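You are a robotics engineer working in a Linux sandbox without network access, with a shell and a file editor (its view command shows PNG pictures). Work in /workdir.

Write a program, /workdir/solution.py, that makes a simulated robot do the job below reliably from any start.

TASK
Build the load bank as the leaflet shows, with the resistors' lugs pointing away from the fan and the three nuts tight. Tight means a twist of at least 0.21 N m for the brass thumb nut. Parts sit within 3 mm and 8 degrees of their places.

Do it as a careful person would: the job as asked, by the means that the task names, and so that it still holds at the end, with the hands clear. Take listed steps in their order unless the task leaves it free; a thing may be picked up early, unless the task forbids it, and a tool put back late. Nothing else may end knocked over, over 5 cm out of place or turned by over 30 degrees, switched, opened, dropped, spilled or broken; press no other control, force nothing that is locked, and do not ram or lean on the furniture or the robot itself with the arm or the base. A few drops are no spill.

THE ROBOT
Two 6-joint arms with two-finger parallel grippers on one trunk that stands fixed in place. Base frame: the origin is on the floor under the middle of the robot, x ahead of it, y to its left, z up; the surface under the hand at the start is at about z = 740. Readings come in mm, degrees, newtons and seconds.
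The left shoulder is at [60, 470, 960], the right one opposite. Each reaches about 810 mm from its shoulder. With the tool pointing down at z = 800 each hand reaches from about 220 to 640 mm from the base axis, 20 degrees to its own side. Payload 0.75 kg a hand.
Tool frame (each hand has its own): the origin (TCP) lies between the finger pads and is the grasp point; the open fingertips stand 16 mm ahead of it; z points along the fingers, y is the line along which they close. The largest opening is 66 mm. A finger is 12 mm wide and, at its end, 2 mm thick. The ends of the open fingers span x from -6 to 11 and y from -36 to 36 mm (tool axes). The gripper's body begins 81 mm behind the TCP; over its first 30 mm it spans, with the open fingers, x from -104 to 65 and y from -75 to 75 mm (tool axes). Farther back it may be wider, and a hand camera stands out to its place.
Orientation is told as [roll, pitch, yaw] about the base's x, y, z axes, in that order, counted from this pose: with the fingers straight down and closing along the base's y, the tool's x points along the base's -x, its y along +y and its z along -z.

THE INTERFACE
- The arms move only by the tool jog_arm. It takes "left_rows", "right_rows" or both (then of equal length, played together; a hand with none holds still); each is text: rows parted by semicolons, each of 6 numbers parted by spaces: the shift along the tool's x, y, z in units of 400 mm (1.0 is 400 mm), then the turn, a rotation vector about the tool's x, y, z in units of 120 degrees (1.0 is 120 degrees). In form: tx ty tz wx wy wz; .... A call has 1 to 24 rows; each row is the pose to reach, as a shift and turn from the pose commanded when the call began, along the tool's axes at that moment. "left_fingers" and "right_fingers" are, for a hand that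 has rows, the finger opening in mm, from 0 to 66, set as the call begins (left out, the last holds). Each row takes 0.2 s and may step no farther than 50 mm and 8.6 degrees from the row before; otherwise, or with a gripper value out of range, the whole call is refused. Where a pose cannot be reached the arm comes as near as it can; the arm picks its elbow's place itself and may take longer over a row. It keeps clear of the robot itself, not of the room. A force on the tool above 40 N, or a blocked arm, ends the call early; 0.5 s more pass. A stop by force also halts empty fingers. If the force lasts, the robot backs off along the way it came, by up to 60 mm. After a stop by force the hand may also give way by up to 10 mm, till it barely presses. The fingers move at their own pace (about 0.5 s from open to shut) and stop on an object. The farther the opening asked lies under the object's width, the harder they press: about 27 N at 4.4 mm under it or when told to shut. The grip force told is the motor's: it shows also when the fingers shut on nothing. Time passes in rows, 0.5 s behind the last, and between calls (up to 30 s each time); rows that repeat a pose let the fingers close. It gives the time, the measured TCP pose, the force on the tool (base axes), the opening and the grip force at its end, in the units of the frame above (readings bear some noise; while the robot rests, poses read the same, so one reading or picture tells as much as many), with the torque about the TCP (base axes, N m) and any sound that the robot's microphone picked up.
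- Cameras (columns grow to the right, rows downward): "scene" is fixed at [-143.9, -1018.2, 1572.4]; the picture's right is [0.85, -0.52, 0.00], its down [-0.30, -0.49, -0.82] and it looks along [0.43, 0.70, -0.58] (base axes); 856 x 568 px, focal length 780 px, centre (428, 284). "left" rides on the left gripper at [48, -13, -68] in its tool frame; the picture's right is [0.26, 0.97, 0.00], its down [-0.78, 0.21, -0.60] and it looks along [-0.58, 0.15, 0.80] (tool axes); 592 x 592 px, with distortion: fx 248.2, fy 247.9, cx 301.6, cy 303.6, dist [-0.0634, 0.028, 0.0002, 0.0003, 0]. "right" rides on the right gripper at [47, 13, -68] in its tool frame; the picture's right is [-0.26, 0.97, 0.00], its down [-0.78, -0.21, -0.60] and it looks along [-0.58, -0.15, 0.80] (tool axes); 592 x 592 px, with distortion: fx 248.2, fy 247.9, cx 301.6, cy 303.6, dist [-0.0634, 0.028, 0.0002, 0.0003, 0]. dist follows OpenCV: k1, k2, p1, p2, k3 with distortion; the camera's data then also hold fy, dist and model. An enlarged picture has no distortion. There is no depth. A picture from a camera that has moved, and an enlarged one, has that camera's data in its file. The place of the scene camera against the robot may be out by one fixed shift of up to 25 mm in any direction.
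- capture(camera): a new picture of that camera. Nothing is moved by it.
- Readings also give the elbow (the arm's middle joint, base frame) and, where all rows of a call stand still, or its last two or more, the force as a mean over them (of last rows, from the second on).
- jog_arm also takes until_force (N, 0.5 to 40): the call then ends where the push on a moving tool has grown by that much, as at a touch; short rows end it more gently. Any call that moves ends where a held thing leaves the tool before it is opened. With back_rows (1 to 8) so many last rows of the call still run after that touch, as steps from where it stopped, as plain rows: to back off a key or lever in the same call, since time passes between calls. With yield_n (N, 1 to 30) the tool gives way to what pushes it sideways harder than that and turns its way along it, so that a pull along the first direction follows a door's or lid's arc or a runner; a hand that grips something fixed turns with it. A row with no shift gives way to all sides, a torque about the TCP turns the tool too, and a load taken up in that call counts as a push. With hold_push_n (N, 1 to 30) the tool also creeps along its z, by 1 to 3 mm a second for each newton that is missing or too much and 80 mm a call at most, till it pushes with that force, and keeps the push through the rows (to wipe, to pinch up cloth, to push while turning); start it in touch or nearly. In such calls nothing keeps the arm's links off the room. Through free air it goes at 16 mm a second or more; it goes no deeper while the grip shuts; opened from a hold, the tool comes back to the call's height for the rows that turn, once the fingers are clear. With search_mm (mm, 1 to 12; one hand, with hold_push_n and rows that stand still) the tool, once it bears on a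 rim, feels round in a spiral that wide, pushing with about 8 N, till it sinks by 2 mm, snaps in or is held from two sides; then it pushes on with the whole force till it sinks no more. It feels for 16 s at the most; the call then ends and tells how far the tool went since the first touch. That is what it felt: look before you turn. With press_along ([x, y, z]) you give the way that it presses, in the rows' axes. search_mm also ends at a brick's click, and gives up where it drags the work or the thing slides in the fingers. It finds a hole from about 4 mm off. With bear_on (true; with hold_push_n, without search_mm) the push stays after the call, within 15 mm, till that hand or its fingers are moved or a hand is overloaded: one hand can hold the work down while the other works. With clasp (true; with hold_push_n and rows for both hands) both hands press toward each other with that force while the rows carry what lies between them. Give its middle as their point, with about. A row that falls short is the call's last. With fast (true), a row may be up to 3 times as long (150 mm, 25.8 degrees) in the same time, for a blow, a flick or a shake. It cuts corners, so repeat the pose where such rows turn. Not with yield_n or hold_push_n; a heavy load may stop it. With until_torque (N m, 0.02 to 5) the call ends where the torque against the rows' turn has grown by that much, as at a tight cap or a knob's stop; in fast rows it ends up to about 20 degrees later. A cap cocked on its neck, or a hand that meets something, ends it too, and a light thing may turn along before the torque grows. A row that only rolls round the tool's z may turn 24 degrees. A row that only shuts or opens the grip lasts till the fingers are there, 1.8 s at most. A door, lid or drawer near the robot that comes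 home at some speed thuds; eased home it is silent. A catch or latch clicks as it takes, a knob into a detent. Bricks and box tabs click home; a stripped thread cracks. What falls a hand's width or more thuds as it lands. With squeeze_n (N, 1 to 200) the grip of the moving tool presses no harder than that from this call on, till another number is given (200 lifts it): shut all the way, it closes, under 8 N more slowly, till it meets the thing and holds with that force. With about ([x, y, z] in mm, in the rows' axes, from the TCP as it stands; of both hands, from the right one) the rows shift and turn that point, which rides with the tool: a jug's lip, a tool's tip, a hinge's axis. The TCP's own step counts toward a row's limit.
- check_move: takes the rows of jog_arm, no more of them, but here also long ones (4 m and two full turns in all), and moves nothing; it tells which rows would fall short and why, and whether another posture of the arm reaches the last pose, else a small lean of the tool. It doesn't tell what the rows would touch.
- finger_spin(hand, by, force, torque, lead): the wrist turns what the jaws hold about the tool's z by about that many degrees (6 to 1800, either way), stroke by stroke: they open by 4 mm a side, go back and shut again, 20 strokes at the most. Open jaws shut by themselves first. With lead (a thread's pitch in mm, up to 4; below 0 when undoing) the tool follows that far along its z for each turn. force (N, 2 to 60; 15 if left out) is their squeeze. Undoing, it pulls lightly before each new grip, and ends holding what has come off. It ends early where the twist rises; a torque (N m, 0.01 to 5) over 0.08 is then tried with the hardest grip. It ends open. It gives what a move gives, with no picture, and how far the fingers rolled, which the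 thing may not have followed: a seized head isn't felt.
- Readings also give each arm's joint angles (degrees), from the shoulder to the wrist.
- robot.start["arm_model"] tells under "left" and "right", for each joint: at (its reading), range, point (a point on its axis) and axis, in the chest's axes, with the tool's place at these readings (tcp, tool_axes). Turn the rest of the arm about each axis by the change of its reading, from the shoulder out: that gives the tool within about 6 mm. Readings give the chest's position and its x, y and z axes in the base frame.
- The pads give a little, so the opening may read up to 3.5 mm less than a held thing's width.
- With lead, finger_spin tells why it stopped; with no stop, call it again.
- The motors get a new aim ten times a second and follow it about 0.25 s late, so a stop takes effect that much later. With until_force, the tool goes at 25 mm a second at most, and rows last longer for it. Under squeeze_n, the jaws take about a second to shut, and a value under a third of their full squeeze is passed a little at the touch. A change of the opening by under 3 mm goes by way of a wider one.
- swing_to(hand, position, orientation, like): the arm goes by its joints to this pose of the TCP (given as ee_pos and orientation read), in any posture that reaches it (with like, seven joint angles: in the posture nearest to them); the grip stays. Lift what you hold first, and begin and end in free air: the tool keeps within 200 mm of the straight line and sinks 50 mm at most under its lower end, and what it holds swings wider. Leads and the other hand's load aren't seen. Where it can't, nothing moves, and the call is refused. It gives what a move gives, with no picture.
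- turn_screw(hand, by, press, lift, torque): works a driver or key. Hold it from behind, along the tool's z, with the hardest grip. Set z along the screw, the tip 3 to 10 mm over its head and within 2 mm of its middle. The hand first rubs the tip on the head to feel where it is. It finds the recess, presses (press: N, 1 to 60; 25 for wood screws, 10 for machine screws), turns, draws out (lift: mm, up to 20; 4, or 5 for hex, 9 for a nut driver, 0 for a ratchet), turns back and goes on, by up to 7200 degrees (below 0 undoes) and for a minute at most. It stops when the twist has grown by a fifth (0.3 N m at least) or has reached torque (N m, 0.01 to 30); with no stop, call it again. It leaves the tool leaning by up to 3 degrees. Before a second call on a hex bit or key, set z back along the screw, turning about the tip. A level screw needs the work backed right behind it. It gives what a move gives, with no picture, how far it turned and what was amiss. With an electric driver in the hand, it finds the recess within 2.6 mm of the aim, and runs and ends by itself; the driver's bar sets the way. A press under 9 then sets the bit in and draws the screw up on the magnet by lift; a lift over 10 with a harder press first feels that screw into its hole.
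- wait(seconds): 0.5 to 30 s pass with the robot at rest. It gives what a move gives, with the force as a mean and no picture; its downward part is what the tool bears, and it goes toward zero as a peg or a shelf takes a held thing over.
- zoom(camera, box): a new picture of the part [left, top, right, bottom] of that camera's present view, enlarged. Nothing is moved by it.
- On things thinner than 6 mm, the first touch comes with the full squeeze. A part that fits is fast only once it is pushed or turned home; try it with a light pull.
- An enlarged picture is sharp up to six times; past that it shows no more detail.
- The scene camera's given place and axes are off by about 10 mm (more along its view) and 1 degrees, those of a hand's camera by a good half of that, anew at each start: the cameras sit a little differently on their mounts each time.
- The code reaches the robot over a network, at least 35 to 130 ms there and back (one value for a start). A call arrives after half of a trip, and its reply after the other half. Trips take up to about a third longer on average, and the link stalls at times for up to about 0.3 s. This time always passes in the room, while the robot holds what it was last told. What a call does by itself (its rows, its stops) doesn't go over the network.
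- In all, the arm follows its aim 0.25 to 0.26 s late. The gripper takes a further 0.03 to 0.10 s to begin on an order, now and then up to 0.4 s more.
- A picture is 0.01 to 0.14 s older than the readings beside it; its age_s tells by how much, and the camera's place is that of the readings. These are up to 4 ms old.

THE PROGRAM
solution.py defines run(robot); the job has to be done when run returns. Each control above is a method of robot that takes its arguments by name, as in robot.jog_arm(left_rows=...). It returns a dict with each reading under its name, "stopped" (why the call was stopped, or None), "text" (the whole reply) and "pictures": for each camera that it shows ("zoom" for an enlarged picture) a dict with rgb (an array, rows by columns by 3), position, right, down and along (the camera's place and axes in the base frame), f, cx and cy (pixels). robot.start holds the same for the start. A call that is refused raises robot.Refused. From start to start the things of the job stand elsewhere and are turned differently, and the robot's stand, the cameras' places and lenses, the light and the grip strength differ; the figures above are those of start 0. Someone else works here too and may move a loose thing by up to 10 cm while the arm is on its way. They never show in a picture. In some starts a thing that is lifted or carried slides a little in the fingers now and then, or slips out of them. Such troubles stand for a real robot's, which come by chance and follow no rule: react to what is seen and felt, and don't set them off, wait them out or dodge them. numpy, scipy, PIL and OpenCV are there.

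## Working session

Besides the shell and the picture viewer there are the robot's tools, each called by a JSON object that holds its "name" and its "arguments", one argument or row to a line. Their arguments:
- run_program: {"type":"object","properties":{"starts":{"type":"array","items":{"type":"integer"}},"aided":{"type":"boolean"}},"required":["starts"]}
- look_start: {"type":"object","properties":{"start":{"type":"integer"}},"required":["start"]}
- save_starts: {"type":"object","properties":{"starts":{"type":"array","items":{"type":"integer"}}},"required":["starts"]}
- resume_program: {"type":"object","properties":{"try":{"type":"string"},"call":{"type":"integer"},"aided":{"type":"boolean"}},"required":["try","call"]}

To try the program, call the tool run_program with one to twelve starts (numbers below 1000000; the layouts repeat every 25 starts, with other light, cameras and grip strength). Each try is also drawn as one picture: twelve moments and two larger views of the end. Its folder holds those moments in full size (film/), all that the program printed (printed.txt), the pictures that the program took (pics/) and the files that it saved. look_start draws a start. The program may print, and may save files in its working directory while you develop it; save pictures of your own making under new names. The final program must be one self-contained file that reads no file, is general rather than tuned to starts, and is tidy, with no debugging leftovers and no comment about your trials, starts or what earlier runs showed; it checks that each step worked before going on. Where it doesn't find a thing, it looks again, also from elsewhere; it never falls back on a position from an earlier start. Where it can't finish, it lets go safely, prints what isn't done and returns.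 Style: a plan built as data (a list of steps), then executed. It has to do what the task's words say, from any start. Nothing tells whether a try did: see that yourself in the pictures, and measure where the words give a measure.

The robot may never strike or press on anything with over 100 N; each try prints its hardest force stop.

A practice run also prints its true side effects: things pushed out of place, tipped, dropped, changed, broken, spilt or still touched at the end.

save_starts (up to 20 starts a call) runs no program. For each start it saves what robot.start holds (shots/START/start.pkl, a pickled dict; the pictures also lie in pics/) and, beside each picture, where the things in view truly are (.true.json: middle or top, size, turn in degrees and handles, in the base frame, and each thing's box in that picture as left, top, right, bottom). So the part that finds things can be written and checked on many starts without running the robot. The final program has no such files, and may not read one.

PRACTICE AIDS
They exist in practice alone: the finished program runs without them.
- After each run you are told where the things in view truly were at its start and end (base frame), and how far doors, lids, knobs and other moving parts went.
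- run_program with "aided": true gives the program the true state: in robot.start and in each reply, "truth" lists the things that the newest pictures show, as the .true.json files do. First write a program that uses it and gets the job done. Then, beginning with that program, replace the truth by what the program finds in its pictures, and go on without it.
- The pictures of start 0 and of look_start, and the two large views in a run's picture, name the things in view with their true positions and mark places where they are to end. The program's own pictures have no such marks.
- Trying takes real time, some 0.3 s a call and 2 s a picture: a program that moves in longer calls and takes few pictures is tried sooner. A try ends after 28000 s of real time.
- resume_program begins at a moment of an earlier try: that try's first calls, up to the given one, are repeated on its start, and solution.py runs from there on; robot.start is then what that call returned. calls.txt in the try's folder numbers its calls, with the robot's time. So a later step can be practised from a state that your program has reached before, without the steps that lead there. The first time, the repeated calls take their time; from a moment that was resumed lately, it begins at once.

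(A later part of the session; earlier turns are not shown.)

View /workdir/pics/mends.png

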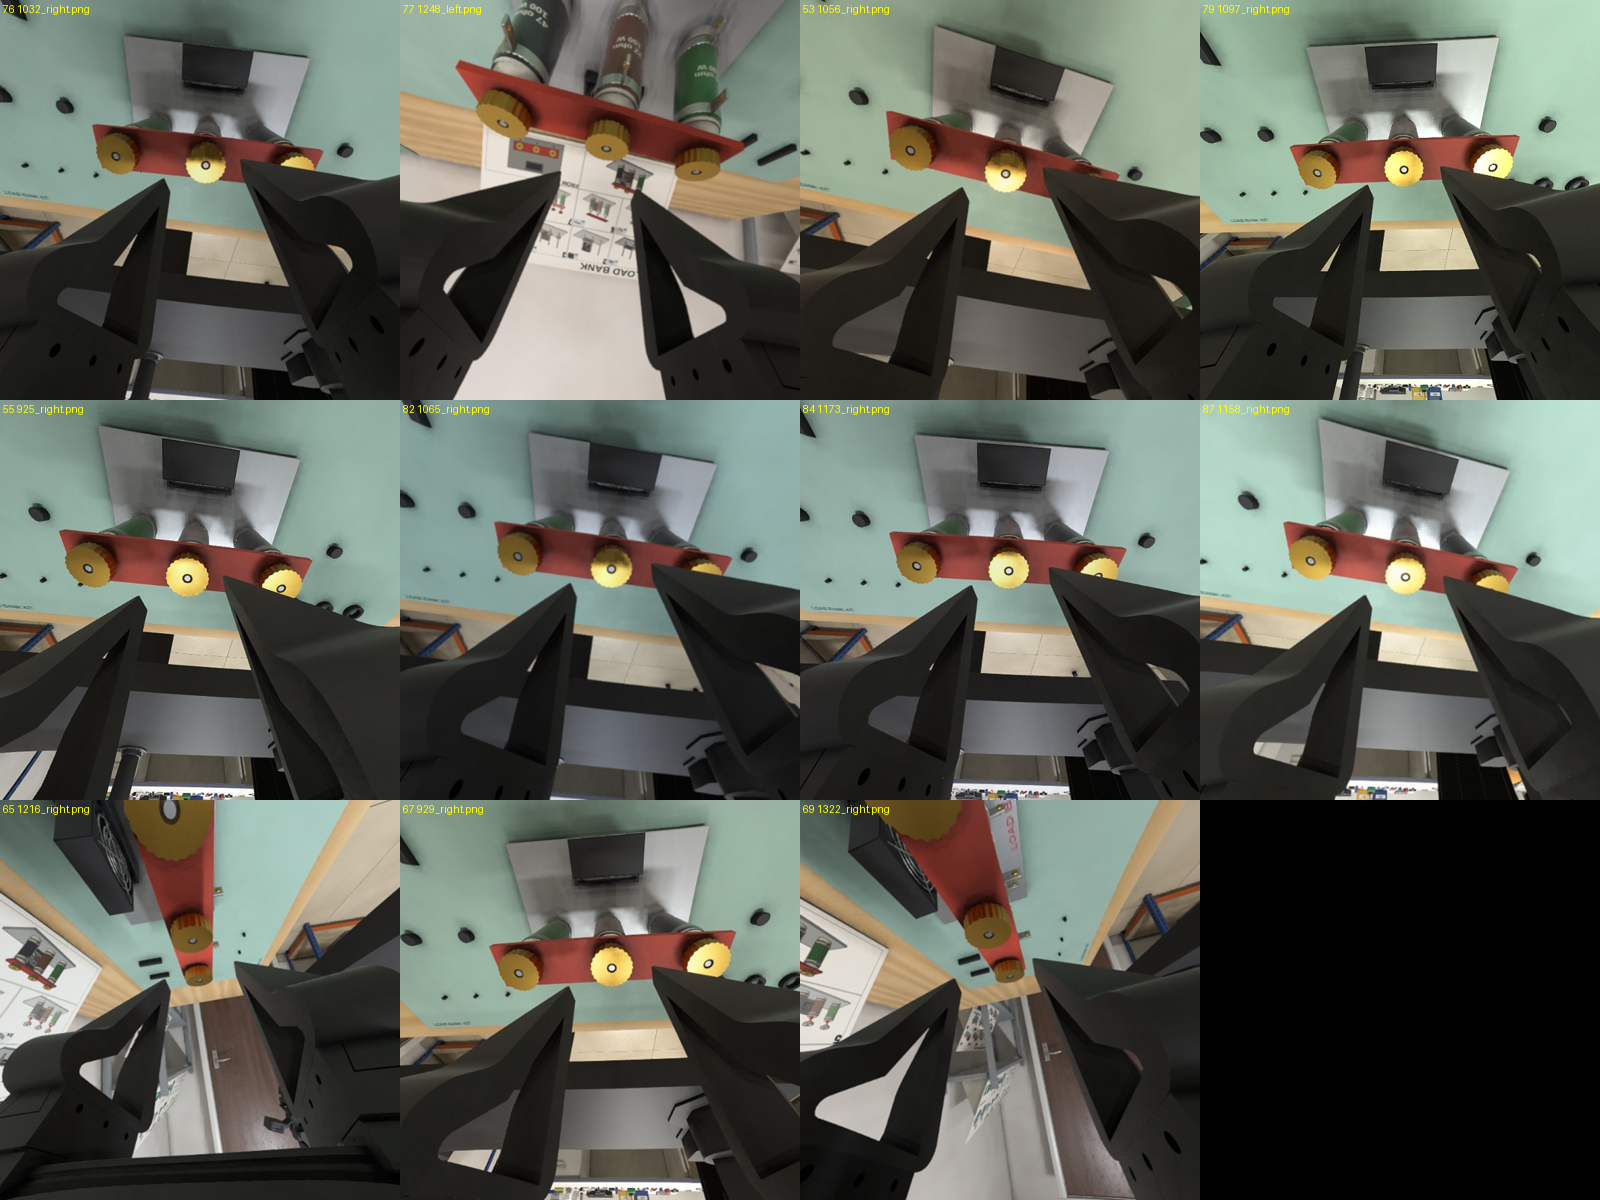

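```bash
cd /workdir && cat src/50_plan.py && cat dev/state.py dev/mkstate.py dev/logs.py | head -120; ls shots | tr '\n' ' '
```

```text
# ======================================================================================
# Planning: which hand takes a part how, and whether it has to be set down on the way.
# ======================================================================================

def gap(shape, T, other, U):
    """Distance between two shapes in their poses, as far as it is under 30 mm."""
    least = 30.0
    for a, b, M in ((shape, other, inv(T) @ U), (other, shape, inv(U) @ T)):
        points = apply(M, b.points)
        points = points[np.all((points > a.low - least) & (points < a.high + least), 1)]
        if len(points):
            least = min(least, a.distance(points).min())
    return least


class Space:
    """What stands in the way of an arm, leaving out some things."""

    def __init__(self, things, without=()):
        self.solids = [(BASE, UPRIGHT), (PEGS, BENCH.pose)] + [
            (thing.shape, thing.pose) for thing in things if thing not in without]

    def around(self, shape, T, skip=0):
        middle = apply(T, shape.middle)
        return min([gap(shape, T, other, U) for other, U in self.solids[skip:]
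                    if norm(apply(U, other.middle) - middle) < shape.radius + other.radius + 30] + [30])

    def room(self, arm, T, width, q):
        """Clearance of the hand and forearm; the fingertips may come nearer to the ground."""
        hand = hand_shape(round(width), arm.camera_y)
        frames = links(arm.name, q)
        forearm = inv(arm.deviation.frame) @ frames[3]
        ground = ROOM.distance(BENCH.local(np.r_[apply(T, hand.corners), apply(forearm, FOREARM_SHAPE.corners)]))
        own = gap(hand, frames[-1], PLATFORM, UPRIGHT) - 8 if place(frames[-1])[0] < 470 else 30
        return min(self.around(hand, T), self.around(FOREARM_SHAPE, forearm), 2 + 4 * ground.min(), own)


def lean_of(T):
    return angle_between(T[..., :3, 2], -Z)


class Station:
    """A pose in which a part is taken or left, and how high the hand goes straight up from it."""

    def __init__(self, pose, rise=45.0, cost=0.0, margin=16, seat=False):
        self.pose, self.rise, self.cost, self.margin, self.seat = pose, rise, cost, margin, seat


class Leg:
    """One carry: an arm takes a thing with one of its kind's grasps and brings it to a station."""

    def __init__(self, arm, thing, grasp, station, opening, cost):
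        self.arm, self.thing, self.station, self.opening, self.cost = arm, thing, station, opening, cost
        self.index, self.grasp, self.width = grasp, thing.kind.grasps[grasp], thing.kind.widths[grasp]


class Planner:
    """Finds the cheapest chain of carries that brings a thing to one of the goal stations."""

    CARRY, CHANGE = 2.5, 0.3  # what it costs to carry once more, and to begin with the other arm

    def __init__(self, arms, things, thing, failures=()):
        self.arms, self.thing, self.kind, self.failures = list(arms), thing, thing.kind, failures
        self.space = Space(things, [thing])

    def estimate(self, stations):
        """Costs by station, arm and grasp, as far as reach and posture tell them, and a key
        for each station and grasp that is the same where the hand's way is the same."""
        poses, rises = np.array([s.pose for s in stations]), np.array([s.rise for s in stations])
        down = -np.einsum("si,gi->sg", poses[:, 2, :3], self.kind.grasps[:, :3, 2])
        skew = np.abs(np.einsum("si,gi->sg", poses[:, 2, :3], self.kind.grasps[:, :3, 1]))
        s, g = np.nonzero((down > np.cos(np.radians(68))) & (skew < 0.2) & self.kind.usable)
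        tools = poses[s] @ self.kind.grasps[g]
        marks = np.c_[place(tools), 50 * tools[:, :3, 0], 50 * tools[:, :3, 2], rises[s], self.kind.widths[g]]
        _, some, key = np.unique((marks + 0.13).round() @ np.sqrt(np.arange(2, 13) ** 2 + 1),
                                 return_index=True, return_inverse=True)
        keys = np.full(down.shape, -1)
        keys[s, g] = key
        common = (np.square(lean_of(tools) / 55) + 4 * skew[s, g] + self.kind.costs[g] / 2
                  + np.array([station.cost for station in stations])[s])
        if self.kind.shape is BAR:  # seen end on, the bar cannot be lined up with the rods
            flat = angle_between(tools[:, :3, :3] @ TO_FINGERS, -Z)
            common += np.square(np.maximum(flat - 52, 0) / 12) * np.array([station.seat for station in stations])[s]
        for failed in self.failures:
            apart = norm(place(tools) - place(failed), axis=1) + 0.7 * norm(rotvec(tools @ inv(failed)), axis=1)
            common += 1.5 * np.exp(-np.square(apart / 25))
        ends = tools[some], shift(np.outer(rises[s][some], Z)) @ tools[some]
        costs = np.full((len(stations), len(self.arms), len(self.kind.grasps)), np.inf, np.float32)
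        for a, arm in enumerate(self.arms):
            low, high = (strain(joint_angles(arm.name, arm.deviation.frame @ T)) for T in ends)
            costs[s, a, g] = common + np.maximum(low, high)[key]
        return costs, keys

    def surcharge(self, station, arm, g):
        """What a closer look adds to the estimate (infinite where the hand has no room), and
        how far the fingers may open there."""
        heights = np.linspace(0, station.rise, int(station.rise / 16) + 2)
        tools = shift(np.outer(heights, Z)) @ station.pose @ self.kind.grasps[g]
        qs = arm.joints(tools)
        best = np.inf, OPEN
        for margin in sorted({station.margin, 8}, reverse=True):
            opening, room = min(OPEN, self.kind.widths[g] + margin), 30 * np.isfinite(strain(qs)).all()
            for T, q in zip(tools, qs):
                room = min(room, self.space.room(arm, T, opening, q)) if room > 2 else room
            if room > 2 and best[0] > 0.4:
                cost = 0.4 * (margin < station.margin) + 1.2 * step_up(-room, -10, -2) ** 2
                best = min(best, (cost, opening))
        return best

    def solve(self, goals, stops=(), limit=np.inf):
        """The first leg of the best chain that costs less than the limit, or None."""
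        stations = [Station(self.thing.pose, self.thing.rise), *goals, *stops]
        (costs, keys), openings = self.estimate(stations), {}
        costs[0, [arm is not arm.cell.active for arm in self.arms]] += self.CHANGE
        for _ in range(2500):
            total, chain = self.best_chain(costs, 1 + len(goals))
            if total >= limit:
                break
            fresh = [(s, a, g) for s, a, g in chain if (keys[s, g], a) not in openings]
            if not fresh:
                (_, a, g), (s, _, _) = chain[:2]
                return Leg(self.arms[a], self.thing, g, stations[s], openings[keys[0, g], a], total)
            for s, a, g in fresh:
                if (keys[s, g], a) not in openings:
                    extra, openings[keys[s, g], a] = self.surcharge(stations[s], self.arms[a], g)
                    costs[:, a][keys == keys[s, g]] += extra
                    if np.isinf(extra):
                        break
        return None

    def best_chain(self, costs, first):
        """Cost and nodes (station, arm, grasp) of the best chain with up to two stops."""
        flat = costs.reshape(len(costs), -1)
        goals, stops = flat[1:first], flat[first:]
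        to_go = [goals.min(0)]
        at_stop = []
        for _ in range(2 if len(stops) else 0):
            at_stop.append((stops + to_go[-1]).min(1) + self.CARRY)
            to_go.append((stops + at_stop[-1][:, None]).min(0))
        totals = flat[0] + np.array(to_go)
        level, hold = np.unravel_index(np.argmin(totals), totals.shape)
        total, nodes = totals[level, hold], [(0, hold)]
        for k in reversed(range(level)):
            stop = np.argmin(stops[:, hold] + at_stop[k])
            nodes.append((first + stop, hold))
            hold = np.argmin(stops[stop] + to_go[k])
            nodes.append((first + stop, hold))
        nodes.append((1 + np.argmin(goals[:, hold]), hold))
        return total, [(s, *divmod(hold, costs.shape[2])) for s, hold in nodes]

    def free_spots(self, count):
        """Open places on the board, well apart, the roomiest and most central first."""
        grid = apply(BENCH.pose, plan_grid((-150, 101), (-340, 341), 0, 15).reshape(-1, 3))
        solid = np.concatenate([apply(T, shape.points) for shape, T in self.space.solids])
        need = self.kind.shape.radius * (self.kind.name == "tie bar") + 30
        distance = np.array([(norm(solid[:, :2] - p[:2], axis=1) - 0.2 * solid[:, 2]).min() for p in grid])
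        middle = place(inv(self.arms[0].deviation.frame) @ shift(360, 0, 750))
        worth = np.minimum(distance - min(need, 50), 25) - norm(grid - middle, axis=1) / 12
        spots = []
        for k in np.argsort(-worth):
            if distance[k] > 24 and all(norm(grid[k] - p) > 75 for p in spots):
                spots.append(grid[k])
        return spots[:count]

    def stops(self, rests, count):
        """Stations at which the thing can be set down to be taken anew."""
        found = []
        for spot, rest, yaw in itertools.product(self.free_spots(count), rests, range(0, 360, 30)):
            pose = shift(spot) @ turn(Z, yaw) @ rest
            corners = BENCH.local(apply(pose, self.kind.shape.corners))
            room = self.space.around(self.kind.shape, pose)
            if room > 10 and corners[:, 0].min() > BOARD_X[0] - 15:
                found.append(Station(pose, cost=0.3 * (1 - room / 30) + (lean_of(rest) % 180 > 1)))
        return found

    def level_rests(self, *poses):
        """The rests that need little or no turning over from one of the poses."""
        angles = [min(angle_between(rest[2, :3], T[2, :3]) for T in poses) for rest in self.kind.rests]
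        return [rest for rest, angle in zip(self.kind.rests, angles) if angle <= max(30, min(angles))]

    def aside(self, avoid=()):
        """A carry that takes the thing out of the way, to a place well off some points."""
        stops = [stop for stop in self.stops(self.level_rests(self.thing.pose), 10)
                 if all(norm((place(stop.pose) - point)[:2]) > 110 for point in avoid)]
        return self.solve(stops) if stops else None

    def drop_off(self, leg):
        """A station at which the thing can be left as the leg's hand holds it, or None."""
        stops = self.stops(self.kind.rests, 6)
        costs = self.estimate(stops)[0][:, self.arms.index(leg.arm), leg.index] if stops else []
        return next((stops[k] for k in np.argsort(costs) if np.isfinite(costs[k])
                     and self.surcharge(stops[k], leg.arm, leg.index)[0] < 1), None)

    def plan(self, goals):
        direct = self.solve(goals)
        if direct is not None and direct.cost < self.CARRY + 1:
            return direct
        limit = np.inf if direct is None else direct.cost
        level = self.level_rests(self.thing.pose, goals[0].pose)
        return (self.solve(goals, self.stops(level, 5), limit) or direct
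                or self.solve(goals, self.stops(self.kind.rests, 8)))
STATE='gASV1k0AAAAAAAB9lCiMBGNhbGyUTToCjAZhY3RpdmWUjARsZWZ0lIwFdGl0bGWUjBtudXQgdGlnaHQgb24gdGhlIG1pZGRsZSByb2SUjAV0aWdodJSPlCiMGW51dCB0aWdodCBvbiB0aGUgbGVmdCByb2SUkIwIZmFpbHVyZXOUXZSMBWxvb2tzlEsRjAhpbl9yZWFjaJRdlCiMFm51bXB5Ll9jb3JlLm11bHRpYXJyYXmUjAZzY2FsYXKUk5SMBW51bXB5lIwFZHR5cGWUk5SMAmY4lImIh5RSlChLA4wBPJROTk5K/////0r/////SwB0lGJDCAAAAAAAACZAlIaUUpRoEGgWQwgAAAAAAAA4QJSGlFKUaBBoFkMIAAAAAAAA8D+UhpRSlIeUaBBoFkMIAAAAAAAAGECUhpRSlGgQaBZDCAAAAAAAADVAlIaUUpRoEGgWQwgAAAAAAADwP5SGlFKUh5RoEGgWQwgAAAAAAAAkwJSGlFKUaBBoFkMIAAAAAAAA8D+UhpRSlGgQaBZDCAAAAAAAAPA/lIaUUpSHlGgQaBZDCAAAAAAAACZAlIaUUpRoEGgWQwgAAAAAAAAUQJSGlFKUaBBoFkMIAAAAAAAAEECUhpRSlIeUaBBoFkMIAAAAAAAAAMCUhpRSlGgQaBZDCAAAAAAAACjAlIaUUpRoEGgWQwgAAAAAAADwP5SGlFKUh5RoEGgWQwgAAAAAAAAkwJSGlFKUaBBoFkMIAAAAAAAANMCUhpRSlGgQaBZDCAAAAAAAAPA/lIaUUpSHlGgQaBZDCAAAAAAAACTAlIaUUpRoEGgWQwgAAAAAAAAuwJSGlFKUaBBoFkMIAAAAAAAA8D+UhpRSlIeUaBBoFkMIAAAAAAAAGMCUhpRSlGgQaBZDCAAAAAAAADfAlIaUUpRoEGgWQwgAAAAAAAAQQJSGlFKUh5RljAZ0aGluZ3OUXZQoKIwIcmVzaXN0b3KUaA6MDF9yZWNvbnN0cnVjdJSTlGgRjAduZGFycmF5lJOUSwCFlEMBYpSHlFKUKEsBSwRLBIaUaBaJQ4AAAAAAAADwvwdcFDMmpqG8AAAAAAAAAAAAAAAAAAA5wAdcFDMmpqE8AAAAAAAA8L8AAAAAAAAAAAAAAAAAQFDAAAAAAAAAAAAAAAAAAAAAAAAAAAAAAPA/AAAAAAAANEAAAAAAAAAAAAAAAAAAAAAAAAAAAAAAAAAAAAAAAADwP5R0lGJLBmgQaBOMAmIxlImIh5RSlChLA4wBfJROTk5K/////0r/////SwB0lGJDAQGUhpRSlF2UKEcAAAAAAAAAAEc/qZmZmZmZmoaUaBBoFkMIAG6b6NMig7+UhpRSlGgQaBZDCHhzTl6DLNk/lIaUUpSGlGgQaBZDCADyZZCA0Ye/lIaUUpRoEGgWQwjQT92mGn3WP5SGlFKUhpRoEGgWQwiA16Ig6Rq+P5SGlFKUaBBoFkMI+EmSHrLW4z+UhpRSlIaUaBBoFkMIILZi43ytxD+UhpRSlEcAAAAAAAAAAIaUaBBoFkMIQHOQoS/oxT+UhpRSlEcAAAAAAAAAAIaUaBBoFkMIYJTmicfyxT+UhpRSlEcAAAAAAAAAAIaUaBBoFkMIQFccVoA3xj+UhpRSlEcAAAAAAAAAAIaUaBBoFkMIgCvSRkVSxT+UhpRSlEcAAAAAAAAAAIaUaBBoFkMIAK9EyX7FnT+UhpRSlGgQaBZDCOQEiN1Us9Q/lIaUUpSGlGgQaBZDCADYMVQfUnM/lIaUUpRoEGgWQwg/qIwvbHTqP5SGlFKUhpRoEGgWQwjAyuyoPHG9P5SGlFKUaBBoFkMIfBRe5xBi7T+UhpRSlIaUaBBoFkMIwBTrDnl7xD+UhpRSlGgQaBZDCENtJWUrZYA/lIaUUpSGlGgQaBZDCECIOShmwaW/lIaUUpRoEGgWQwg+BS1VxuvQP5SGlFKUhpRldJQojARidXNolGhtaG9LAIWUaHGHlFKUKEsBSwRLBIaUaBaJQ4CoTFjoerbrPwQAAAAAAOA/AAAAAAAAAAAAAAAAAAA5wAQAAAAAAOC/qExY6Hq26z8AAAAAAAAAAAAAAAAAQFBAAAAAAAAAAAAAAAAAAAAAAAAAAAAAAPA/AAAAAAAAJEAAAAAAAAAAAAAAAAAAAAAAAAAAAAAAAAAAAAAAAADwP5R0lGJLAYldlGiAYXSUKGjOaG1ob0sAhZRocYeUUpQoSwFLBEsEhpRoFolDgPz//////9+/rExY6Hq2678AAAAAAAAAAAAAAAAAADnArExY6Hq26z/8///////fvwAAAAAAAAAAAAA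AAABAUMAAAAAAAAAAAAAAAAAAAAAAAAAAAAAA8D8AAAAAAAAkQAAAAAAAAAAAAAAAAAAAAAAAAAAAAAAAAAAAAAAAAPA/lHSUYksDiV2UaIBhdJQojAd0aWUgYmFylGhtaG9LAIWUaHGHlFKUKEsBSwRLBIaUaBaJQ4AAAAAAAADwPwAAAAAAAAAAAAAAAAAAAAAAAAAAAAA5wAAAAAAAAAAAAAAAAAAA8D8AAAAAAAAAAAAAAAAAAAAAAAAAAAAAAAAAAAAAAAAAAAAAAAAAAPA/AAAAAAAAXkAAAAAAAAAAAAAAAAAAAAAAAAAAAAAAAAAAAAAAAADwP5R0lGJLColdlGiAYXSUKIwDbnV0lGhtaG9LAIWUaHGHlFKUKEsBSwRLBIaUaBaJQ4AAAAAAAADwPwAAAAAAAAAAAAAAAAAAAABm9pmrmPM4wAAAAAAAAAAAAAAAAAAA8D8AAAAAAAAAABwK1I8WWFBAAAAAAAAAAAAAAAAAAAAAAAAAAAAAAPA/ip1/VLGtX0AAAAAAAAAAAAAAAAAAAAAAAAAAAAAAAAAAAAAAAADwP5R0lGJLC4ldlGiAYXSUKGhraG1ob0sAhZRocYeUUpQoSwFLBEsEhpRoFolDgAAAAAAAAPC/B1wUMyamobwAAAAAAAAAAAAAAAAAADnAB1wUMyamoTwAAAAAAADwvwAAAAAAAAAAAAAAAABAUEAAAAAAAAAAAAAAAAAAAAAAAAAAAAAA8D8AAAAAAAA0QAAAAAAAAAAAAAAAAAAAAAAAAAAAAAAAAAAAAAAAAPA/lHSUYksEaH5dlChogGgQaBZDCDB1dEvN4dW/lIaUUpRoEGgWQwgDIROyHnrlP5SGlFKUhpRoEGgWQwgoQj3KQ/rZv5SGlFKUaBBoFkMIvVVCFeei6D+UhpRSlIaUaBBoFkMIILZi43ytxD+UhpRSlEcAAAAAAAAAAIaUaBBoFkMIQHOQoS/oxT+UhpRSlEcAAAAAAAAAAIaUaBBoFkMIYJTmicfyxT+UhpRSlEcAAAAAAAAAAIaUaBBoFkMIQFccVoA3xj+UhpRSlEcAAAAAAAAAAIaUaBBoFkMIgCvSRkVSxT+UhpRSlEcAAAAAAAAAAIaUaBBoFkMIgLp7tl80xz+UhpRSlEcAAAAAAAAAAIaUaBBoFkMIAHcMC4g8mr+UhpRSlGgQaBZDCCpSn5RRI8I/lIaUUpSGlGgQaBZDCMC5tJWJX6u/lIaUUpRoEGgWQwiNQLah42zWP5SGlFKUhpRldJQoaOhobWhvSwCFlGhxh5RSlChLAUsESwSGlGgWiUOARinV////7z8y1/oONy76vtqtFmFCq6E8txfXBkyqMsAk1/oONy76Pkcp1f///+8/X7XNLE7M+LxCW5VJ6npiwJv2QJeJmqG8kg8d2GTJ+Dz////////vP6CJfH0o5qw/AAAAAAAAAAAAAAAAAAAAAAAAAAAAAAAAAAAAAAAA8D+UdJRiToldlGiAYXSUKGjoaG1ob0sAhZRocYeUUpQoSwFLBEsEhpRoFolDgFQNXl9pyOU/EQd/HNn2b78741HM9HDnv6bTPrCjNWnAe3AiJRfnUD+NxCXh6v/vP0J7/Ur443G/ypPYb6< truncated 11501 characters >AAAAAAAAAAAAAAAAAAAAAAAAAAAAAAAAAAADwP5R0lGKMA3dheZRobWhvSwCFlGhxh5RSlChLAUsGhZRoFolDMAAAAAAAAPC/AAAAAAAA8L8AAAAAAADwPwAAAAAAAPA/AAAAAAAA8D8AAAAAAADwP5R0lGKMBWJvYXJklGhtaG9LAIWUaHGHlFKUKEsBSwOFlGgWiUMYWvLbNiX9E0AwXYOnvagUQLU/Zvh8bBRAlHSUYowEbGVuc5R9lCiMCHBvc2l0aW9ulGhtaG9LAIWUaHGHlFKUKEsBSwOFlGgWiUMYmpmZmZkRc0AAAAAAAIA3wJqZmZmZ6ZBAlHSUYowFcmlnaHSUaG1ob0sAhZRocYeUUpQoSwFLA4WUaBaJQxifzarP1VbQP8e6uI0G8O4/U5YhjnVxi7+UdJRijARkb3dulGhtaG9LAIWUaHGHlFKUKEsBSwOFlGgWiUMYy6FFtvP96D9pb/CFyVTJvzJ3LSEf9OI/lHSUYowFYWxvbmeUaG1ob0sAhZRocYeUUpQoSwFLA4WUaBaJQxg9CtejcD3iP4qw4emVssS/Dwu1pnnH6b+UdJRijAFmlEdAbwZmZmZmZowCY3iUR0By2ZmZmZmajAJjeZRHQHL5mZmZmZqMAmZ5lEdAbvzMzMzMzYwEZGlzdJRobWhvSwCFlGhxh5RSlChLAUsFhZRoFolDKJf/kH77OrC/eekmMQisnD8tQxzr4jYqP2EyVTAqqT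M/AAAAAAAAAACUdJRijAVtb2RlbJSMBnJhZGlhbJSMBWFnZV9zlEc/jKwIMSbpeXV1aAN9lChqpQEAAH2UKGqnAQAAaANqqAEAAGhtaG9LAIWUaHGHlFKUKEsBSwRLBIaUaBaJQ4Bptksp2vjvP8yqpLPUV6W/Lb4WjYwPZb+MMhtuqa2AQK34sYDaV6U/1GkjFeH47z8g4Rgfg63sPqc6rMCg2ztA9sTqw6oJZT91wNoK8Kwfv35iuhH5/+8/T3dR04tjh0AAAAAAAAAAAAAAAAAAAAAAAAAAAAAAAAAAAAAAAADwP5R0lGJqrwEAAGhtaG9LAIWUaHGHlFKUKEsBSwaFlGgWiUMwxcMnEyhkRcAaa8BM11hHQJcqzqcy+kVAyYKP6f8P1D9h2fPJcmtUQIkTNWllESXAlHSUYmq2AQAAaG1ob0sAhZRocYeUUpQoSwFLHIWUaBaJQ+AAAAAAAAAAAAAAAAAAAAAAAAAAAAAAAAAAAAAAAAAAAAAAAAAAAAAAAAAAAAAAAADrz4pLBkQCQKzh+4iW47w/mfnsXWq12b8EAWGqr7rBP2ObhYuyhv8/NXqwqYELBECcVAtpKiaTP+YC870zoaO/MJSv6RNPpj8o8L0GKV22P+b/QhHIv9E/zC4hfZdhqb8isy/T1ezIP3+6HKGY4rY/UiI8PM2kkD9q+VxGMnmiP96NK7cvRNc9Tk3t9FEHsz2qA4qJBCz2PYrEptt229i9cL9wjx+5uz2TJTopc5aHPZR0lGJqvQEAAGhtaG9LAIWUaHGHlFKUKEsBSxxLHIaUaBaJQoAYAAD7uiGzJyorQJBFQuOegCpAIUtyBoSqsz8M94SNIv2Gv9a2McxQVKa/kyrh/Sbx+T/rRzlxrA/6v4NT9HstbLa/y+SUK0qKwz/ZJKsQgm6Kv87ebYZ1uJa/aNuwhQ6+mr+UvE2vJrKevyh2KKn8nqM/eLm838b3jL8tC609j9agvzKFkZR1GKm/4LtaCO9ppT+nCidyZ2XAv3usXxYORDA/o6qPTS71bT/N4OpsU6U4v+zmcob+bAe+dF8N7WWVmL1MhcsywkV6PQHwvxBax5y92NFrNMwisz0Z7K9PBrnBvWQ9QuOegCpAEmQqGf2yLkDp04wN+/HDv2VdYc9I/aI/5cpni1N0oD+8pMa3mCX8P1au7Oh+5vu/6tFT8w0Iqj83o0Hrh2uiv7bM2u9xjIO/bwXcxqnzlL+m11oLmVWEv2cDOT79P5o/cgfTy875fz96KaGLugqbPxDanL1fApC/KQYgLDLioT+YMb1J1pirPz7e6ws1UqE/SX4LX1Q4Sr+tlMV7mC9qvzEWS516vSK/xw2Yxycwsj18WI2kad8HvtmfPQDaa9s9r65FClnzsb2+WegWp0CbvQRViJvCM7+94uxxBoSqsz+fookN+/HDv8uVMmLJTwtADzOMGchXvb8sqFNtKEnCv6NLIt31+pK/iuq0xIdRhT+rMnsDMVvcPyVoIvMBX8W/xuvjMprXdb/qTIJqT8ixv91zNupoPHW/vEU67NjRuD8i0qtCmy20v93xP3lKXbK/gXEFtiPam7/+fU2N53OKP65eH4KcVmc/K2RQxbOR2z996XGLiY5UP8vBm+QGzvA+Q5/e/TGSE7+dpQMeUgiMvTvjr9za45c9Vh7dtYH+pb1Fzr34LrKLvUxVilaOB6Q97bpUHsKDij1awoeNIv2GvzdBYM9I/aI/s0aMGchXvb9j8WCjZ3B/P2OiepP7EHo/vdgZwIppUT+Za533DB5Qvzfj9JVin4O/ryEkN+AuVj+Sk06+1gRTv3ysCWBCzlE/AkOxMRY7Ej+fsBAE4LQzv0WDOGidDFw/0hfaRi4pbz8F57Ff7IpHPwY5Wa5gn1i/FLzghGpc0z5qmz3/n9Bov7zdHNtzFxo/+gsoDLg/Lr9aff7jL82wPkfaKdtuFkG9wwrClahIc70nYRfwfd2RPUXFFMWQDHS9z2JTNyMocL1vGcVDU8BAvT4HM8xQVKa/3dhli1N0oD/571NtKEnCvy/WepP7EHo/zXB/0FU7iT8V0pbxU3hfP1npjTPZEU2/9ztvSVEdhb8ho4p0HPdyv7PosTNYUl0/Dqzt8kBtUz8fLACK4cNUP+2df4UbZkU/oXKfDS0BYr8l7QPcIN1zPy+5QMYn4WQ/nEibkPe9Wz+5DOpMcXvrPoOnXU4dHli/yKToxVaiKL9sHMW11F87v8U6C64dI/M+ia+Q5xE5ZL2mhBrGIz4wPbmsKvOSEIk9t/W1/WtyXj1DV3OWKtWEvZJnittTOyO9WiPh/Sbx+T+cpMa3mCX8P4SdJN31+pK/qbwdwIppUT8glJ3xU3hfP5kCe9/8RNA/qc167LOlyr+UHveWKJBYv7mjQn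GqcG0/TbhSm2U1PL8iLFbGEclgv6zRluaXMmg/CHFh1p0+Iz+N8HGvQaphP7VqOKpLTDI/IGdN5aA3Z7+XtN3VfJVgP/4cTiu4WnE/41LRb+FNcL8M6KFfbzBDv4FQsbdUTiY/xTYK7+9MBj/HdDMYkh2UPfy2fMIon5k9Sc2vSjvepL2+GxbNa2GHvZmQLUYxXpu98ngi1v23xr01QDlxrA/6vyau7Oh+5vu/14m5xIdRhT8EZKH3DB5Qv8/ImzPZEU2/fM167LOlyr+34PxoDAzLP1DvUTd4DGI/JimUACk1cr+N3gwicexFv8HKgW8cM2Y/FZDO64B2aT81brCmQT42v/Y3ftbr1jm/+uV+pJQ4WL/ewNv+TpRiP5+2Ab5DT0M/QnyzrWV+X7+u8wIzLRVzP/80rwn4qSq/Gab03PqJLb+7qGjyc3cHP/yonYWhu0m9rGZTqHMXYD2rfSTCdEpxPR2TlIYZd149qBIJuuhdRb0a6cSXzuADPTFy83stbLa/7BVY8w0Iqj9RlHoDMVvcP4A49JVin4O/y6ptSVEdhb8g5OeWKJBYvwGcSjd4DGI/oc5psBwZvz/hVpKxRgG2v1H+etndzC8/0+fBPM5pVL+D9gzRNmRdP9JMG+rQ8Kc/3YITB9kvo79jv4aZUDhjv+QDMm3jOoY/kIPvxSY9fz/Iy4xPtX9tP982QaPyO6w/xIPFYJ6STz8fUwB3mNZlvwi8TtRQFvs+avrXz9MVeL31gTfcwPSIPVJIfHUam6I9TXtBilhelL2RM08AeIiFvRWeN52ea1M9rzWUK0qKwz/jV0Xrh2uiv1lWIPMBX8W/uCgcN+AuVj+zyY10HPdyv2QsO3GqcG0/Ep2QACk1cr+ny5GxRgG2v0cEgCs4/ro/YTxXht5Ocb9p1k+DJz6Ev9zn9QVvDVW/Y4Yym2zZo79RfizDIXSrP8LJqoVewWK/yMjRw83smr/7GBoOubx6v8r4sHTt/EU/sksmowOQrL9Tzqb1EwZTv1LTqX4GFV4/BvAz7uZm8757om8nRf+SPcDOhkra1Hm9rmY1ejAFpL3IunzC+/KJPeVAAB4i1Wo91EmSx5eOQz2McK0Qgm6Kv3J+3e9xjIO/AJLoMprXdb9fEk6+1gRTv6CHsjNYUl0/4Vlcm2U1PL8r5gcicexFv02NXNndzC8/QcJWht5Ocb9rhZjz5tVwP31m1Bw8Ngs/Pdr9n/4eUr8C66m6SYBMPw3aFayLtW+/xwPPyhDvTj+L21Np7TFSP8NDhTdA6mA/wyU3A194T7/MYgqF5zsjP8ZtNsjQXzs/oKEh3ea6Qj+QrMQlTLPwvnUhfubfRne9uG1Xyr/raj22nhYsEZqSvV6T3EnIh3O9tNRMUpoIhT2KH+2iT9oHPUIuaIZ1uJa/MZfWxqnzlL/dk4JqT8ixv6oLCmBCzlE/yo/t8kBtUz+jylDGEclgvwpcfG8cM2Y/aADIPM5pVL+CBk+DJz6EvzydyRw8Ngs/wDiu/svPiD+qdAeYTHg6Py7NglT5XlW/0G3JNMjmUj8bpuy73/czPxhEjfdTiXM/amIsLHvAWj9Lp1jHYmrDPh9alp3nZYq/2NPaOcQ5Sz9/CsYpiNVDv8ePZ44JZdg+Owu3QZBgaL2sjnatKE1ZPVytmpnXZ1y9qUwvN+XGh71JdgAeQQ54vTzfI19IYma9h+ayhQ6+mr/bAl8LmVWEv4YlM+poPHW/4FSrMRY7Ej+lfP+J4cNUP6m2lOaXMmg/LLvQ64B2aT8pdQ7RNmRdPzWi9QVvDVW/uh3+n/4eUr/aUgeYTHg6Pw9HAAShV7g/MBof1lBWOj/YBtgINg1VP6+UeenIslC/9k/eo13eJb+CbFFAl7FoP2TnHinxOWM/UDjaILcuQ7+znSxiw1tGv7vAzqbhnkC/YLm4KYGwtr9HWSL+Be96PWeUfmUBdXk9fG0vcXykfT1M6TAfm1FpPdwR33LV93i9+FIwT58rUz1mKE2vJrKev/g5Oz79P5o/hqY47NjRuD88cAME4LQzv5rfi4UbZkU/f4iC1p0+Iz8sML+mQT42v24EG+rQ8Kc/pb8ym2zZo78ilqy6SYBMPyPrf1T5XlW/hlIg1lBWOj9wq/hmG6SbP92iHhGhY5q/v6iqcuUWLz8RSx4WW9mAPwER14mxZCm/WHIXV/U6Q79OJ95xzBeXP0q/7hnC8yQ/8wJwbrH9Ur/BQYrbt0XYPvI1PqneZHK9dUGFCFNIUL3NZAWhgbOCvdk9iiqccIK9t9YHMwTncb3RGuws5r1EPVPcJ6n8nqM/PX3Ly875fz8yAalCmy20v7z9MmidDFw/SmijDS0BYr990m+vQaphP4WQb9br1jm/+q8SB9kvo782VCzDIXSrPxdGFq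yLtW+/Lo3FNMjmUj8dwdYINg1VP+c6HhGhY5q/wI9WjhFnpz9g9fJFTvI6PwzIACnZ9JS/dtY9QerLZT/T2qA4c2JxP6e2AYYHlKG/n602HY+KML85UwCx5Oc0P7rkUmqyZvM+o8JinlPiiT3R31eoY6B1PS02r9aAxJQ9IIakKM5rbz0u/5TH9qN4vUlFWM0HLlO9QkXC38b3jL/js52LugqbPz0vQHlKXbK/fT3aRi4pbz+Y7QPcIN1zP05NH6pLTDI/SoR4pJQ4WL9ye4mZUDhjv74DqIVewWK/X5rOyhDvTj8BxOy73/czP25ReenIslC/oFKVcuUWLz+WzgBGTvI6PxSdTRD6U44/6HDsbl96aD96HRe30t1UvwviyZRfA1+/qd3/OCU1kL+5uKPGJr9QP0t/Npdd+1O/ysHhikjH7r4fW3MEZ7mGvTacAtNuHIu9sjU5J0MYlz1wt3PKeE+CvV7w76fdIle9DDimoqY5Sr3hdao9j9agv1v7l71fApC/spkLtiPam79Zk7df7IpHP/9OQsYn4WQ/FlxI5aA3Z78Sxdb+TpRiPyOgL23jOoY/ERrRw83smr/ExFNp7TFSPw+gjfdTiXM/wWTZo13eJb+/fx0WW9mAP0F5ACnZ9JS/Yintbl96aD+e/jbnoDqaPzK9neLprT2/vq19GebkVT+ERMOP5tWGv17Bwii53Dg/I4Ob0un9V7+61ZQ2dCfEviYcNVspbTK9B+fvQp1PTz04R2BH36CFPV7DPMj2a3m9BLdS+Gi0br3bYY1cidAyPXFUkJR1GKm/pFchLDLioT9rOU2N53OKP8FGWa5gn1i/+JmbkPe9Wz/IQuDVfJVgP8ZB971DT0M/dH3vxSY9fz99kRoOubx6vwJlhTdA6mA/bpssLHvAWj/bJFFAl7FoP2Dq1YmxZCm/4wE9QerLZT+wARe30t1Uv5C6mOLprT2/yDbFVBC6qj/r9YAlspl0P9xh9rS/O4K/kd8YiZIvGj/vv9wi5MZLv6TGFmX6wQY/YkokQegqhb2lEB95MfiyPQJur7D075K94QlhPWp9cL1i0TIM2KY/vQu1zOArmSa99/pcCO9ppT8/tr9J1pirP2g7JYKcVmc/v3WahGpc0z7xtdNMcXvrPhp6UCu4WnE/Zh69rWV+X7/T3I1PtX9tP9VGrnTt/EU/gOw2A194T7+xdkXGYmrDPuSvHinxOWM/ogEWV/U6Q7+1p6A4c2JxP3HpyZRfA1+/Uql9GebkVT/KCIElspl0P2X404cDea0/nRSQm+LDkb/2Q5mqXu02P5dQYO3+dRu/Esu70A+4AT/NNvCMQc2zPQsBO9GLlKA9EtFR7UVlgL1+u9Y52RBsPaIbfANsNXK9IwbCGNwjZD2x3ShyZ2XAv+aI5Qs1UqE/BAJQxbOR2z/G5Tv/n9Bov+omVk4dHli/g5bXb+FNcL+3awkzLRVzP0JDQaPyO6w/WQsnowOQrL+f/hmF5zsjP9W9lZ3nZYq/KtPbILcuQ7+pjd5xzBeXP1VBAoYHlKG/0qr/OCU1kL92psGP5tWGvzp49rS/O4K/yTSQm+LDkb/x+VhyrUbSP41IhWhkBVy/qu7vlzudYD8Ouykbt63hvhmVGVCHgKe97JV4RMHrq73lEytU36/BPXHBe1tv4Js9D2WzUb/ifD1d27Ry4WVevVyzWhYORDA/pjUNX1Q4Sr+R9XCLiY5UP/FTHdtzFxo/a/fnxVaiKL8OHaJfbzBDv1lTrgn4qSq/c4TFYJ6STz9dCaf1EwZTv36PNsjQXzs/HOXaOcQ5Sz/8fyxiw1tGvz8+7xnC8yQ/Ymg3HY+KML97waPGJr9QP2dKwyi53Dg/8c8YiZIvGj+DL5mqXu02PxA+hWhkBVy/+PQHVO9QYz8AUpFrTL76vsCbkyoFm+S+Cd3IzzN7a71XZV6YJtxLvaanztbA+IW9FcRxM2Irgr3vs1vc0Nt+PdKlMfhPvzG9zJuOTS71bT9g7sZ7mC9qvz3Pw+UGzvA+FREpDLg/Lr99Bsa11F87v52XrrdUTiY/WPnx3PqJLb9hCAB3mNZlv3fYqX4GFV4/wIUh3ea6Qj8eQcYpiNVDv2qjzqbhnkC/0OZvbrH9Ur+FygCx5Oc0P+6bNpdd+1O/XLib0un9V7/Qwtwi5MZLv/NVYO3+dRu/fy3wlzudYD94R5FrTL76vuqKpez+wGQ/NN0t9Zii3r72WxXFzMwfPSK+G7pH7WQ9YXXLNDq9fL098Bl2GUODPcMpVqSv84Q9IrRm9gLMRz29OnRsU6U4v9zDZJx6vSK/gq3Y/jGSE7/4+WzlL82wPhYcNa4dI/M+jDOB7+9MBj9K6O3xc3cHP3A+wNNQFvs+WtIn7uZm877KwrUlTLPwvgxOmo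4JZdg+ybm4KYGwtr+tMHPbt0XYPpDeFGqyZvM+8NvFikjH7r6/ATI1dCfEvjJICGX6wQY/r2ey0A+4AT8EP/8bt63hvk1DjSoFm+S+Q+Ed9Zii3r6Ewgb4mLa2P4LycR100hg9N6l7fRJ2Fz1sYo19jFEbPZGCsrJyVQc9JKCxybYCF73YAONd3arxPAS5cob+bAe++Dmexycwsj3nd/sdUgiMvbFQLdtuFkG9S/mR5xE5ZL2/YTYYkh2UPfba/IWhu0m96bDUz9MVeL1DM28nRf+SPeI2fubfRne9Qk+3QZBgaL0bYiL+Be96PfwNPaneZHK9P19inlPiiT1he3MEZ7mGvd5VNlspbTK9yWIkQegqhb25NfCMQc2zPSxZGVCHgKe9D8nIzzN7a70wWRPFzMwfPaM1ZB100hg9fBSuR+F65D+n4VP3JNOwOxvHQjm4dc4702ynuySOfztV+/5v1+KuO+4oCMeNUb67XooT7WWVmL2HZI2kad8HvnyDsdza45c9MkTClahIc716NhrGIz4wPVH6e8Ion5k9Bz5ZqHMXYD2OkjjcwPSIPQCtiUra1Hm9H7FXyr/raj1x8natKE1ZPeSqfmUBdXk9ku2ACFNIUL3r3VWoY6B1PaqjAtNuHIu9G0H4Qp1PTz2UDx95MfiyPfX6OtGLlKA9xlt4RMHrq715X16YJtxLve20G7pH7WQ9ZPJ3fRJ2Fz1n71P3JNOwO3wUrkfheuQ/1melje0FxzsafxVDptmwuy5denKaOak7+vff3GjDubtqHqQywkV6PczhPADaa9s9aEvetYH+pb0ZZRfwfd2RPV21KvOSEIk9wnmwSjvepL2X5ynCdEpxPXfee3Uam6I9MBM1ejAFpL3SnRYsEZqSvcLLmZnXZ1y9QZwucXykfT1XMwahgbOCvROQr9aAxJQ9fjw5J0MYlz3JOWBH36CFPVFxr7D075K94eZR7UVlgL24ACtU36/BPTypztbA+IW9YGbLNDq9fL0fPsN9jFEbPXPUQjm4dc47ommlje0Fxzt8FK5H4XrkP6Y9t1iLdtK70x3JSX0j4TuVR+sU0W2gu8e2wBBax5y9vQVGClnzsb2CTrz4LrKLvUjbFMWQDHS9s6e0/WtyXj10bhbNa2GHvQoal4YZd149YY1BilhelL20P33C+/KJPca53EnIh3O9rlsvN+XGh73L3DAfm1FpPRpsiiqccIK9vgmmKM5rbz1uyXPKeE+CvTc/Pcj2a3m9ohZhPWp9cL1kp9Y52RBsPTe/e1tv4Js90cRxM2Irgr128Rl2GUODPTBUsrJyVQc9QKOnuySOfzvkiBVDptmwu2w9t1iLdtK7fBSuR+F6pD9O6JGW4rOUu6DXDFJtBpK7XtNqNMwisz35hewWp0CbvduiilaOB6Q9H3JTNyMocL32YnOWKtWEvTYRLkYxXpu9rbP4uehdRb0g904AeIiFvf+f/x0i1Wo9ftFMUpoIhT36dgAeQQ54vXHq3nLV93i9zawHMwTncb0pIZXH9qN4vbtC8KfdIle9ubZS+Gi0br1kozMM2KY/vbcofANsNXK90vSzUb/ifD27slvc0Nt+PdMpVqSv84Q9yf25ybYCF70YC/9v1+KuO4lXenKaOak75h3JSX0j4Tvc5JGW4rOUu3wUrkfheqQ/BFFhAS1Ik7ueILBPBrnBvd+/iJvCM7+9k1xUHsKDij3T68RDU8BAvToqiNtTOyO9XX8i1v23xr3WyyuYzuADPWTHN52ea1M9WPSPx5eOQz39LfGiT9oHPQHRI19IYma9rHQwT58rUz1y5ews5r1EPV1OWc0HLlO9AxGmoqY5Sr13rI9cidAyPRshzeArmSa9DuTBGNwjZD2dWrRy4WVevearMfhPvzG9vrNm9gLMRz2uT9xd3arxPJ8oCMeNUb67I/jf3GjDubuUSesU0W2guxbWDFJtBpK7l0xhAS1Ik7t8FK5H4XqkP5R0lGJ1asQBAABobWhvSwCFlGhxh5RSlChLAUsESwSGlGgWiUOACUA2IWoz0D8wGgD3x9vovy8oudFwc+K/SKL8AS+fR0CpfXWBFvXuP2863xRyosk/4FNsF8/Twz+R7GM0xawqwKqDZlnO5XO/raVk8sIa47+dptTEvKvpPxNQQXaaOlLAAAAAAAAAAAAAAAAAAAAAAAAAAAAAAAAAAAAAAAAA8D+UdJRiassBAABobWhvSwCFlGhxh5RSlChLAUsESwSGlGgWiUOAVRE2d2yh6r9psZf1lhjhP2HlPzNg/cI/PirqsUXRfkAdESrsfJ3gP5KEadpRCOs/HGJJHEyUwL8DXjimYnNRQNruwfQ+5si/nz3EZNZ/n78zEPfajl/vv3K+Qza04Y1AAAAAAAAAAAAAAAAAAAAAAA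AAAAAAAAAAAAAAAAAA8D+UdJRiatIBAABobWhvSwCFlGhxh5RSlChLAUsGhZRoFolDMIBRlrbU3NG/AAAAAAAA8L8AAAAAAADwv2NGhfXz/qK/AAAAAAAA8D/w4gU2HUHsv5R0lGJq2QEAAGhtaG9LAIWUaHGHlFKUKEsBSwOFlGgWiUMYXGLi4yzoE0AQh3Fk36IUQLU/Zvh8bBRAlHSUYmrgAQAAfZQojAhwb3NpdGlvbpRobWhvSwCFlGhxh5RSlChLAUsDhZRoFolDGAAAAAAAEHNAZmZmZmaWakBmZmZmZiyRQJR0lGKMBXJpZ2h0lGhtaG9LAIWUaHGHlFKUKEsBSwOFlGgWiUMYbHh6pSxD0L9PHhZqTfPuPxWMSuoENIE/lHSUYowEZG93bpRobWhvSwCFlGhxh5RSlChLAUsDhZRoFolDGOVhodY07+g/eAskKH6MyT/5D+m3rwPjP5R0lGKMBWFsb25nlGhtaG9LAIWUaHGHlFKUKEsBSwOFlGgWiUMY2ht8YTJV4j8pXI/C9SjEP5SHhVrTvOm/lHSUYmr+AQAAR0BvBmZmZmZmjAJjeJRHQHLZmZmZmZqMAmN5lEdAcvmZmZmZmowCZnmUR0Bu/MzMzMzNjARkaXN0lGhtaG9LAIWUaHGHlFKUKEsBSwWFlGgWiUMol/+Qfvs6sL956SYxCKycPy1DHOviNio/YTJVMCqpMz8AAAAAAAAAAJR0lGKMBW1vZGVslIwGcmFkaWFslIwFYWdlX3OURz+i8an752yLdXV1dS4='
COUNT=2
import sys,base64,pickle
b=open(f'/workdir/runs/{sys.argv[1]}/state_{sys.argv[2]}.pkl','rb').read(); print('resume call',pickle.loads(b)['call'])
open('/workdir/dev/state.py','w').write('STATE=%r\nCOUNT=%s\n'%(base64.b64encode(b).decode(),sys.argv[3] if len(sys.argv)>3 else 99))

import pickle,time,traceback,base64
np.set_printoptions(precision=2,suppress=True,linewidth=200)
TIME_LIMIT=2700
LOG=[]; TAG=['']; CALLS=[0]; _call=Cell.call
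def _note(s,kind,arm,**k):
    d=arm.deviation
    if kind=='step':
        again=any(e['kind']=='step' and e['title']==k['title'] for e in LOG); TAG[0]=k['title']; save_state(s,'%02d'%([x.title for x in STEPS].index(k['title'])+3*again if k['title']!=REACH.title else 99),k['title'])
    if kind=='picture': k['data']=dict(k['data'],rgb=None,jpg=cv2.imencode('.jpg',np.asarray(k['data']['rgb'],np.uint8),[1,88,cv2.IMWRITE_JPEG_SAMPLING_FACTOR,cv2.IMWRITE_JPEG_SAMPLING_FACTOR_444])[1].tobytes())
    if kind=='leg': k['things']=[(t.kind.name,t.pose,t.step is not None) for t in s.things]
    LOG.append(dict(kind=kind,tag=TAG[0],h=arm.name,t=s.last['clock'],call=CALLS[0],reading=arm.reading,command=arm.command,mount=arm.mount,w=arm.width,F=arm.read('force'),M=arm.read('wrist_torque'),pose=arm.pose,frame=d.frame,truth=s.last.get('truth') if kind=='picture' else None,**k))
Cell.note=_note
def _counted(s,control,**k):
    CALLS[0]+=1; r=_call(s,control,**k); t=r.get('text','')
    if r.get('stopped') or 'sound' in t or 'heard' in t: LOG.append(dict(kind='event',tag=TAG[0],h='-',t=r['clock'],call=CALLS[0],what=str(r.get('stopped'))[:160]+'|'+' '.join(l for l in t.split('\n') if 'sound' in l or 'heard' in l)[:90]))
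    return r
Cell.call=_counted
def save_state(c,name,title):
    st=dict(bench=BENCH.pose,call=CALLS[0],active=c.active and c.active.name,title=title,tight=c.tight,failures=c.failures,looks=c.looks,in_reach=list(c.in_reach),
      things=[(t.kind.name,t.pose,None if t.step is None else STEPS.index(t.step),t.lugs,t.tints) for t in c.things],
      arms={a.name:dict(dev=dict(a.deviation.__dict__),mount=a.mount,command=a.command,way=a.way,board=a.board,lens={k:v for k,v in c.robot.start['pictures'][a.name].items() if k!='rgb'}) for a in c.arms})
    pickle.dump(st,open('state_%s.pkl'%name,'wb'))
def restore(robot,st):
    CALLS[0]=st['call']
    robot.start['pictures']={h:dict(a['lens'],rgb=np.zeros((592,592,3),np.uint8)) for h,a in st['arms'].items()}
    c=Builder(robot); c.tight,c.failures,c.looks=st['tight'],st['failures'],st['looks']; c.in_reach=dict.fromkeys(st['in_reach']); BENCH.lay(st.get('bench',UPRIGHT))
    for k,p,s,lugs,tints in st['things']: t=Thing(KINDS[k],p); t.step=None if s is None else STEPS[s]; t.lugs,t.tints=lugs,tints; c.things.append(t)
    for a in c.arms:
        d=st['arms'][a.name]; a.deviation.__dict__.update(d['dev']); a.mount,a.command,a.way,a.board=d['mount'],d['command'],d['way'],d['board']
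        if st['active']==a.name: c.active=a
    return c
_run=run
def run(robot):
    try:
        if 'STATE' in globals():
            st=pickle.loads(base64.b64decode(STATE)); c=restore(robot,st); k=[x.title for x in PLAN].index(st['title'])+globals().get('BACK',0)
            try:
                for step in PLAN[k:k+globals().get('COUNT',99)]: c.do(step)
            except Stuck as e: print('stuck',e)
            c.finish()
        else: _run(robot)
    except Exception: print(traceback.format_exc()[-700:])
    finally:
        pickle.dump(LOG,open('log.pkl','wb'))
        print('steps',[int(e['t']) for e in LOG if e['kind']=='step'],'legs',sum(e['kind']=='leg' for e in LOG),'events',[(int(e['t']),e['what'][:14]+e['what'][e['what'].index('|'):][:22]) for e in LOG if e['kind']=='event'][:8],'nuts',[round(float(e['best']),2) for e in LOG if e['kind']=='nut done'])
0 1 10 11 12 13 14 15 16 17 18 19 2 20 21 22 23 24 25 26 3 4 5 50 6 7 8 9 
```

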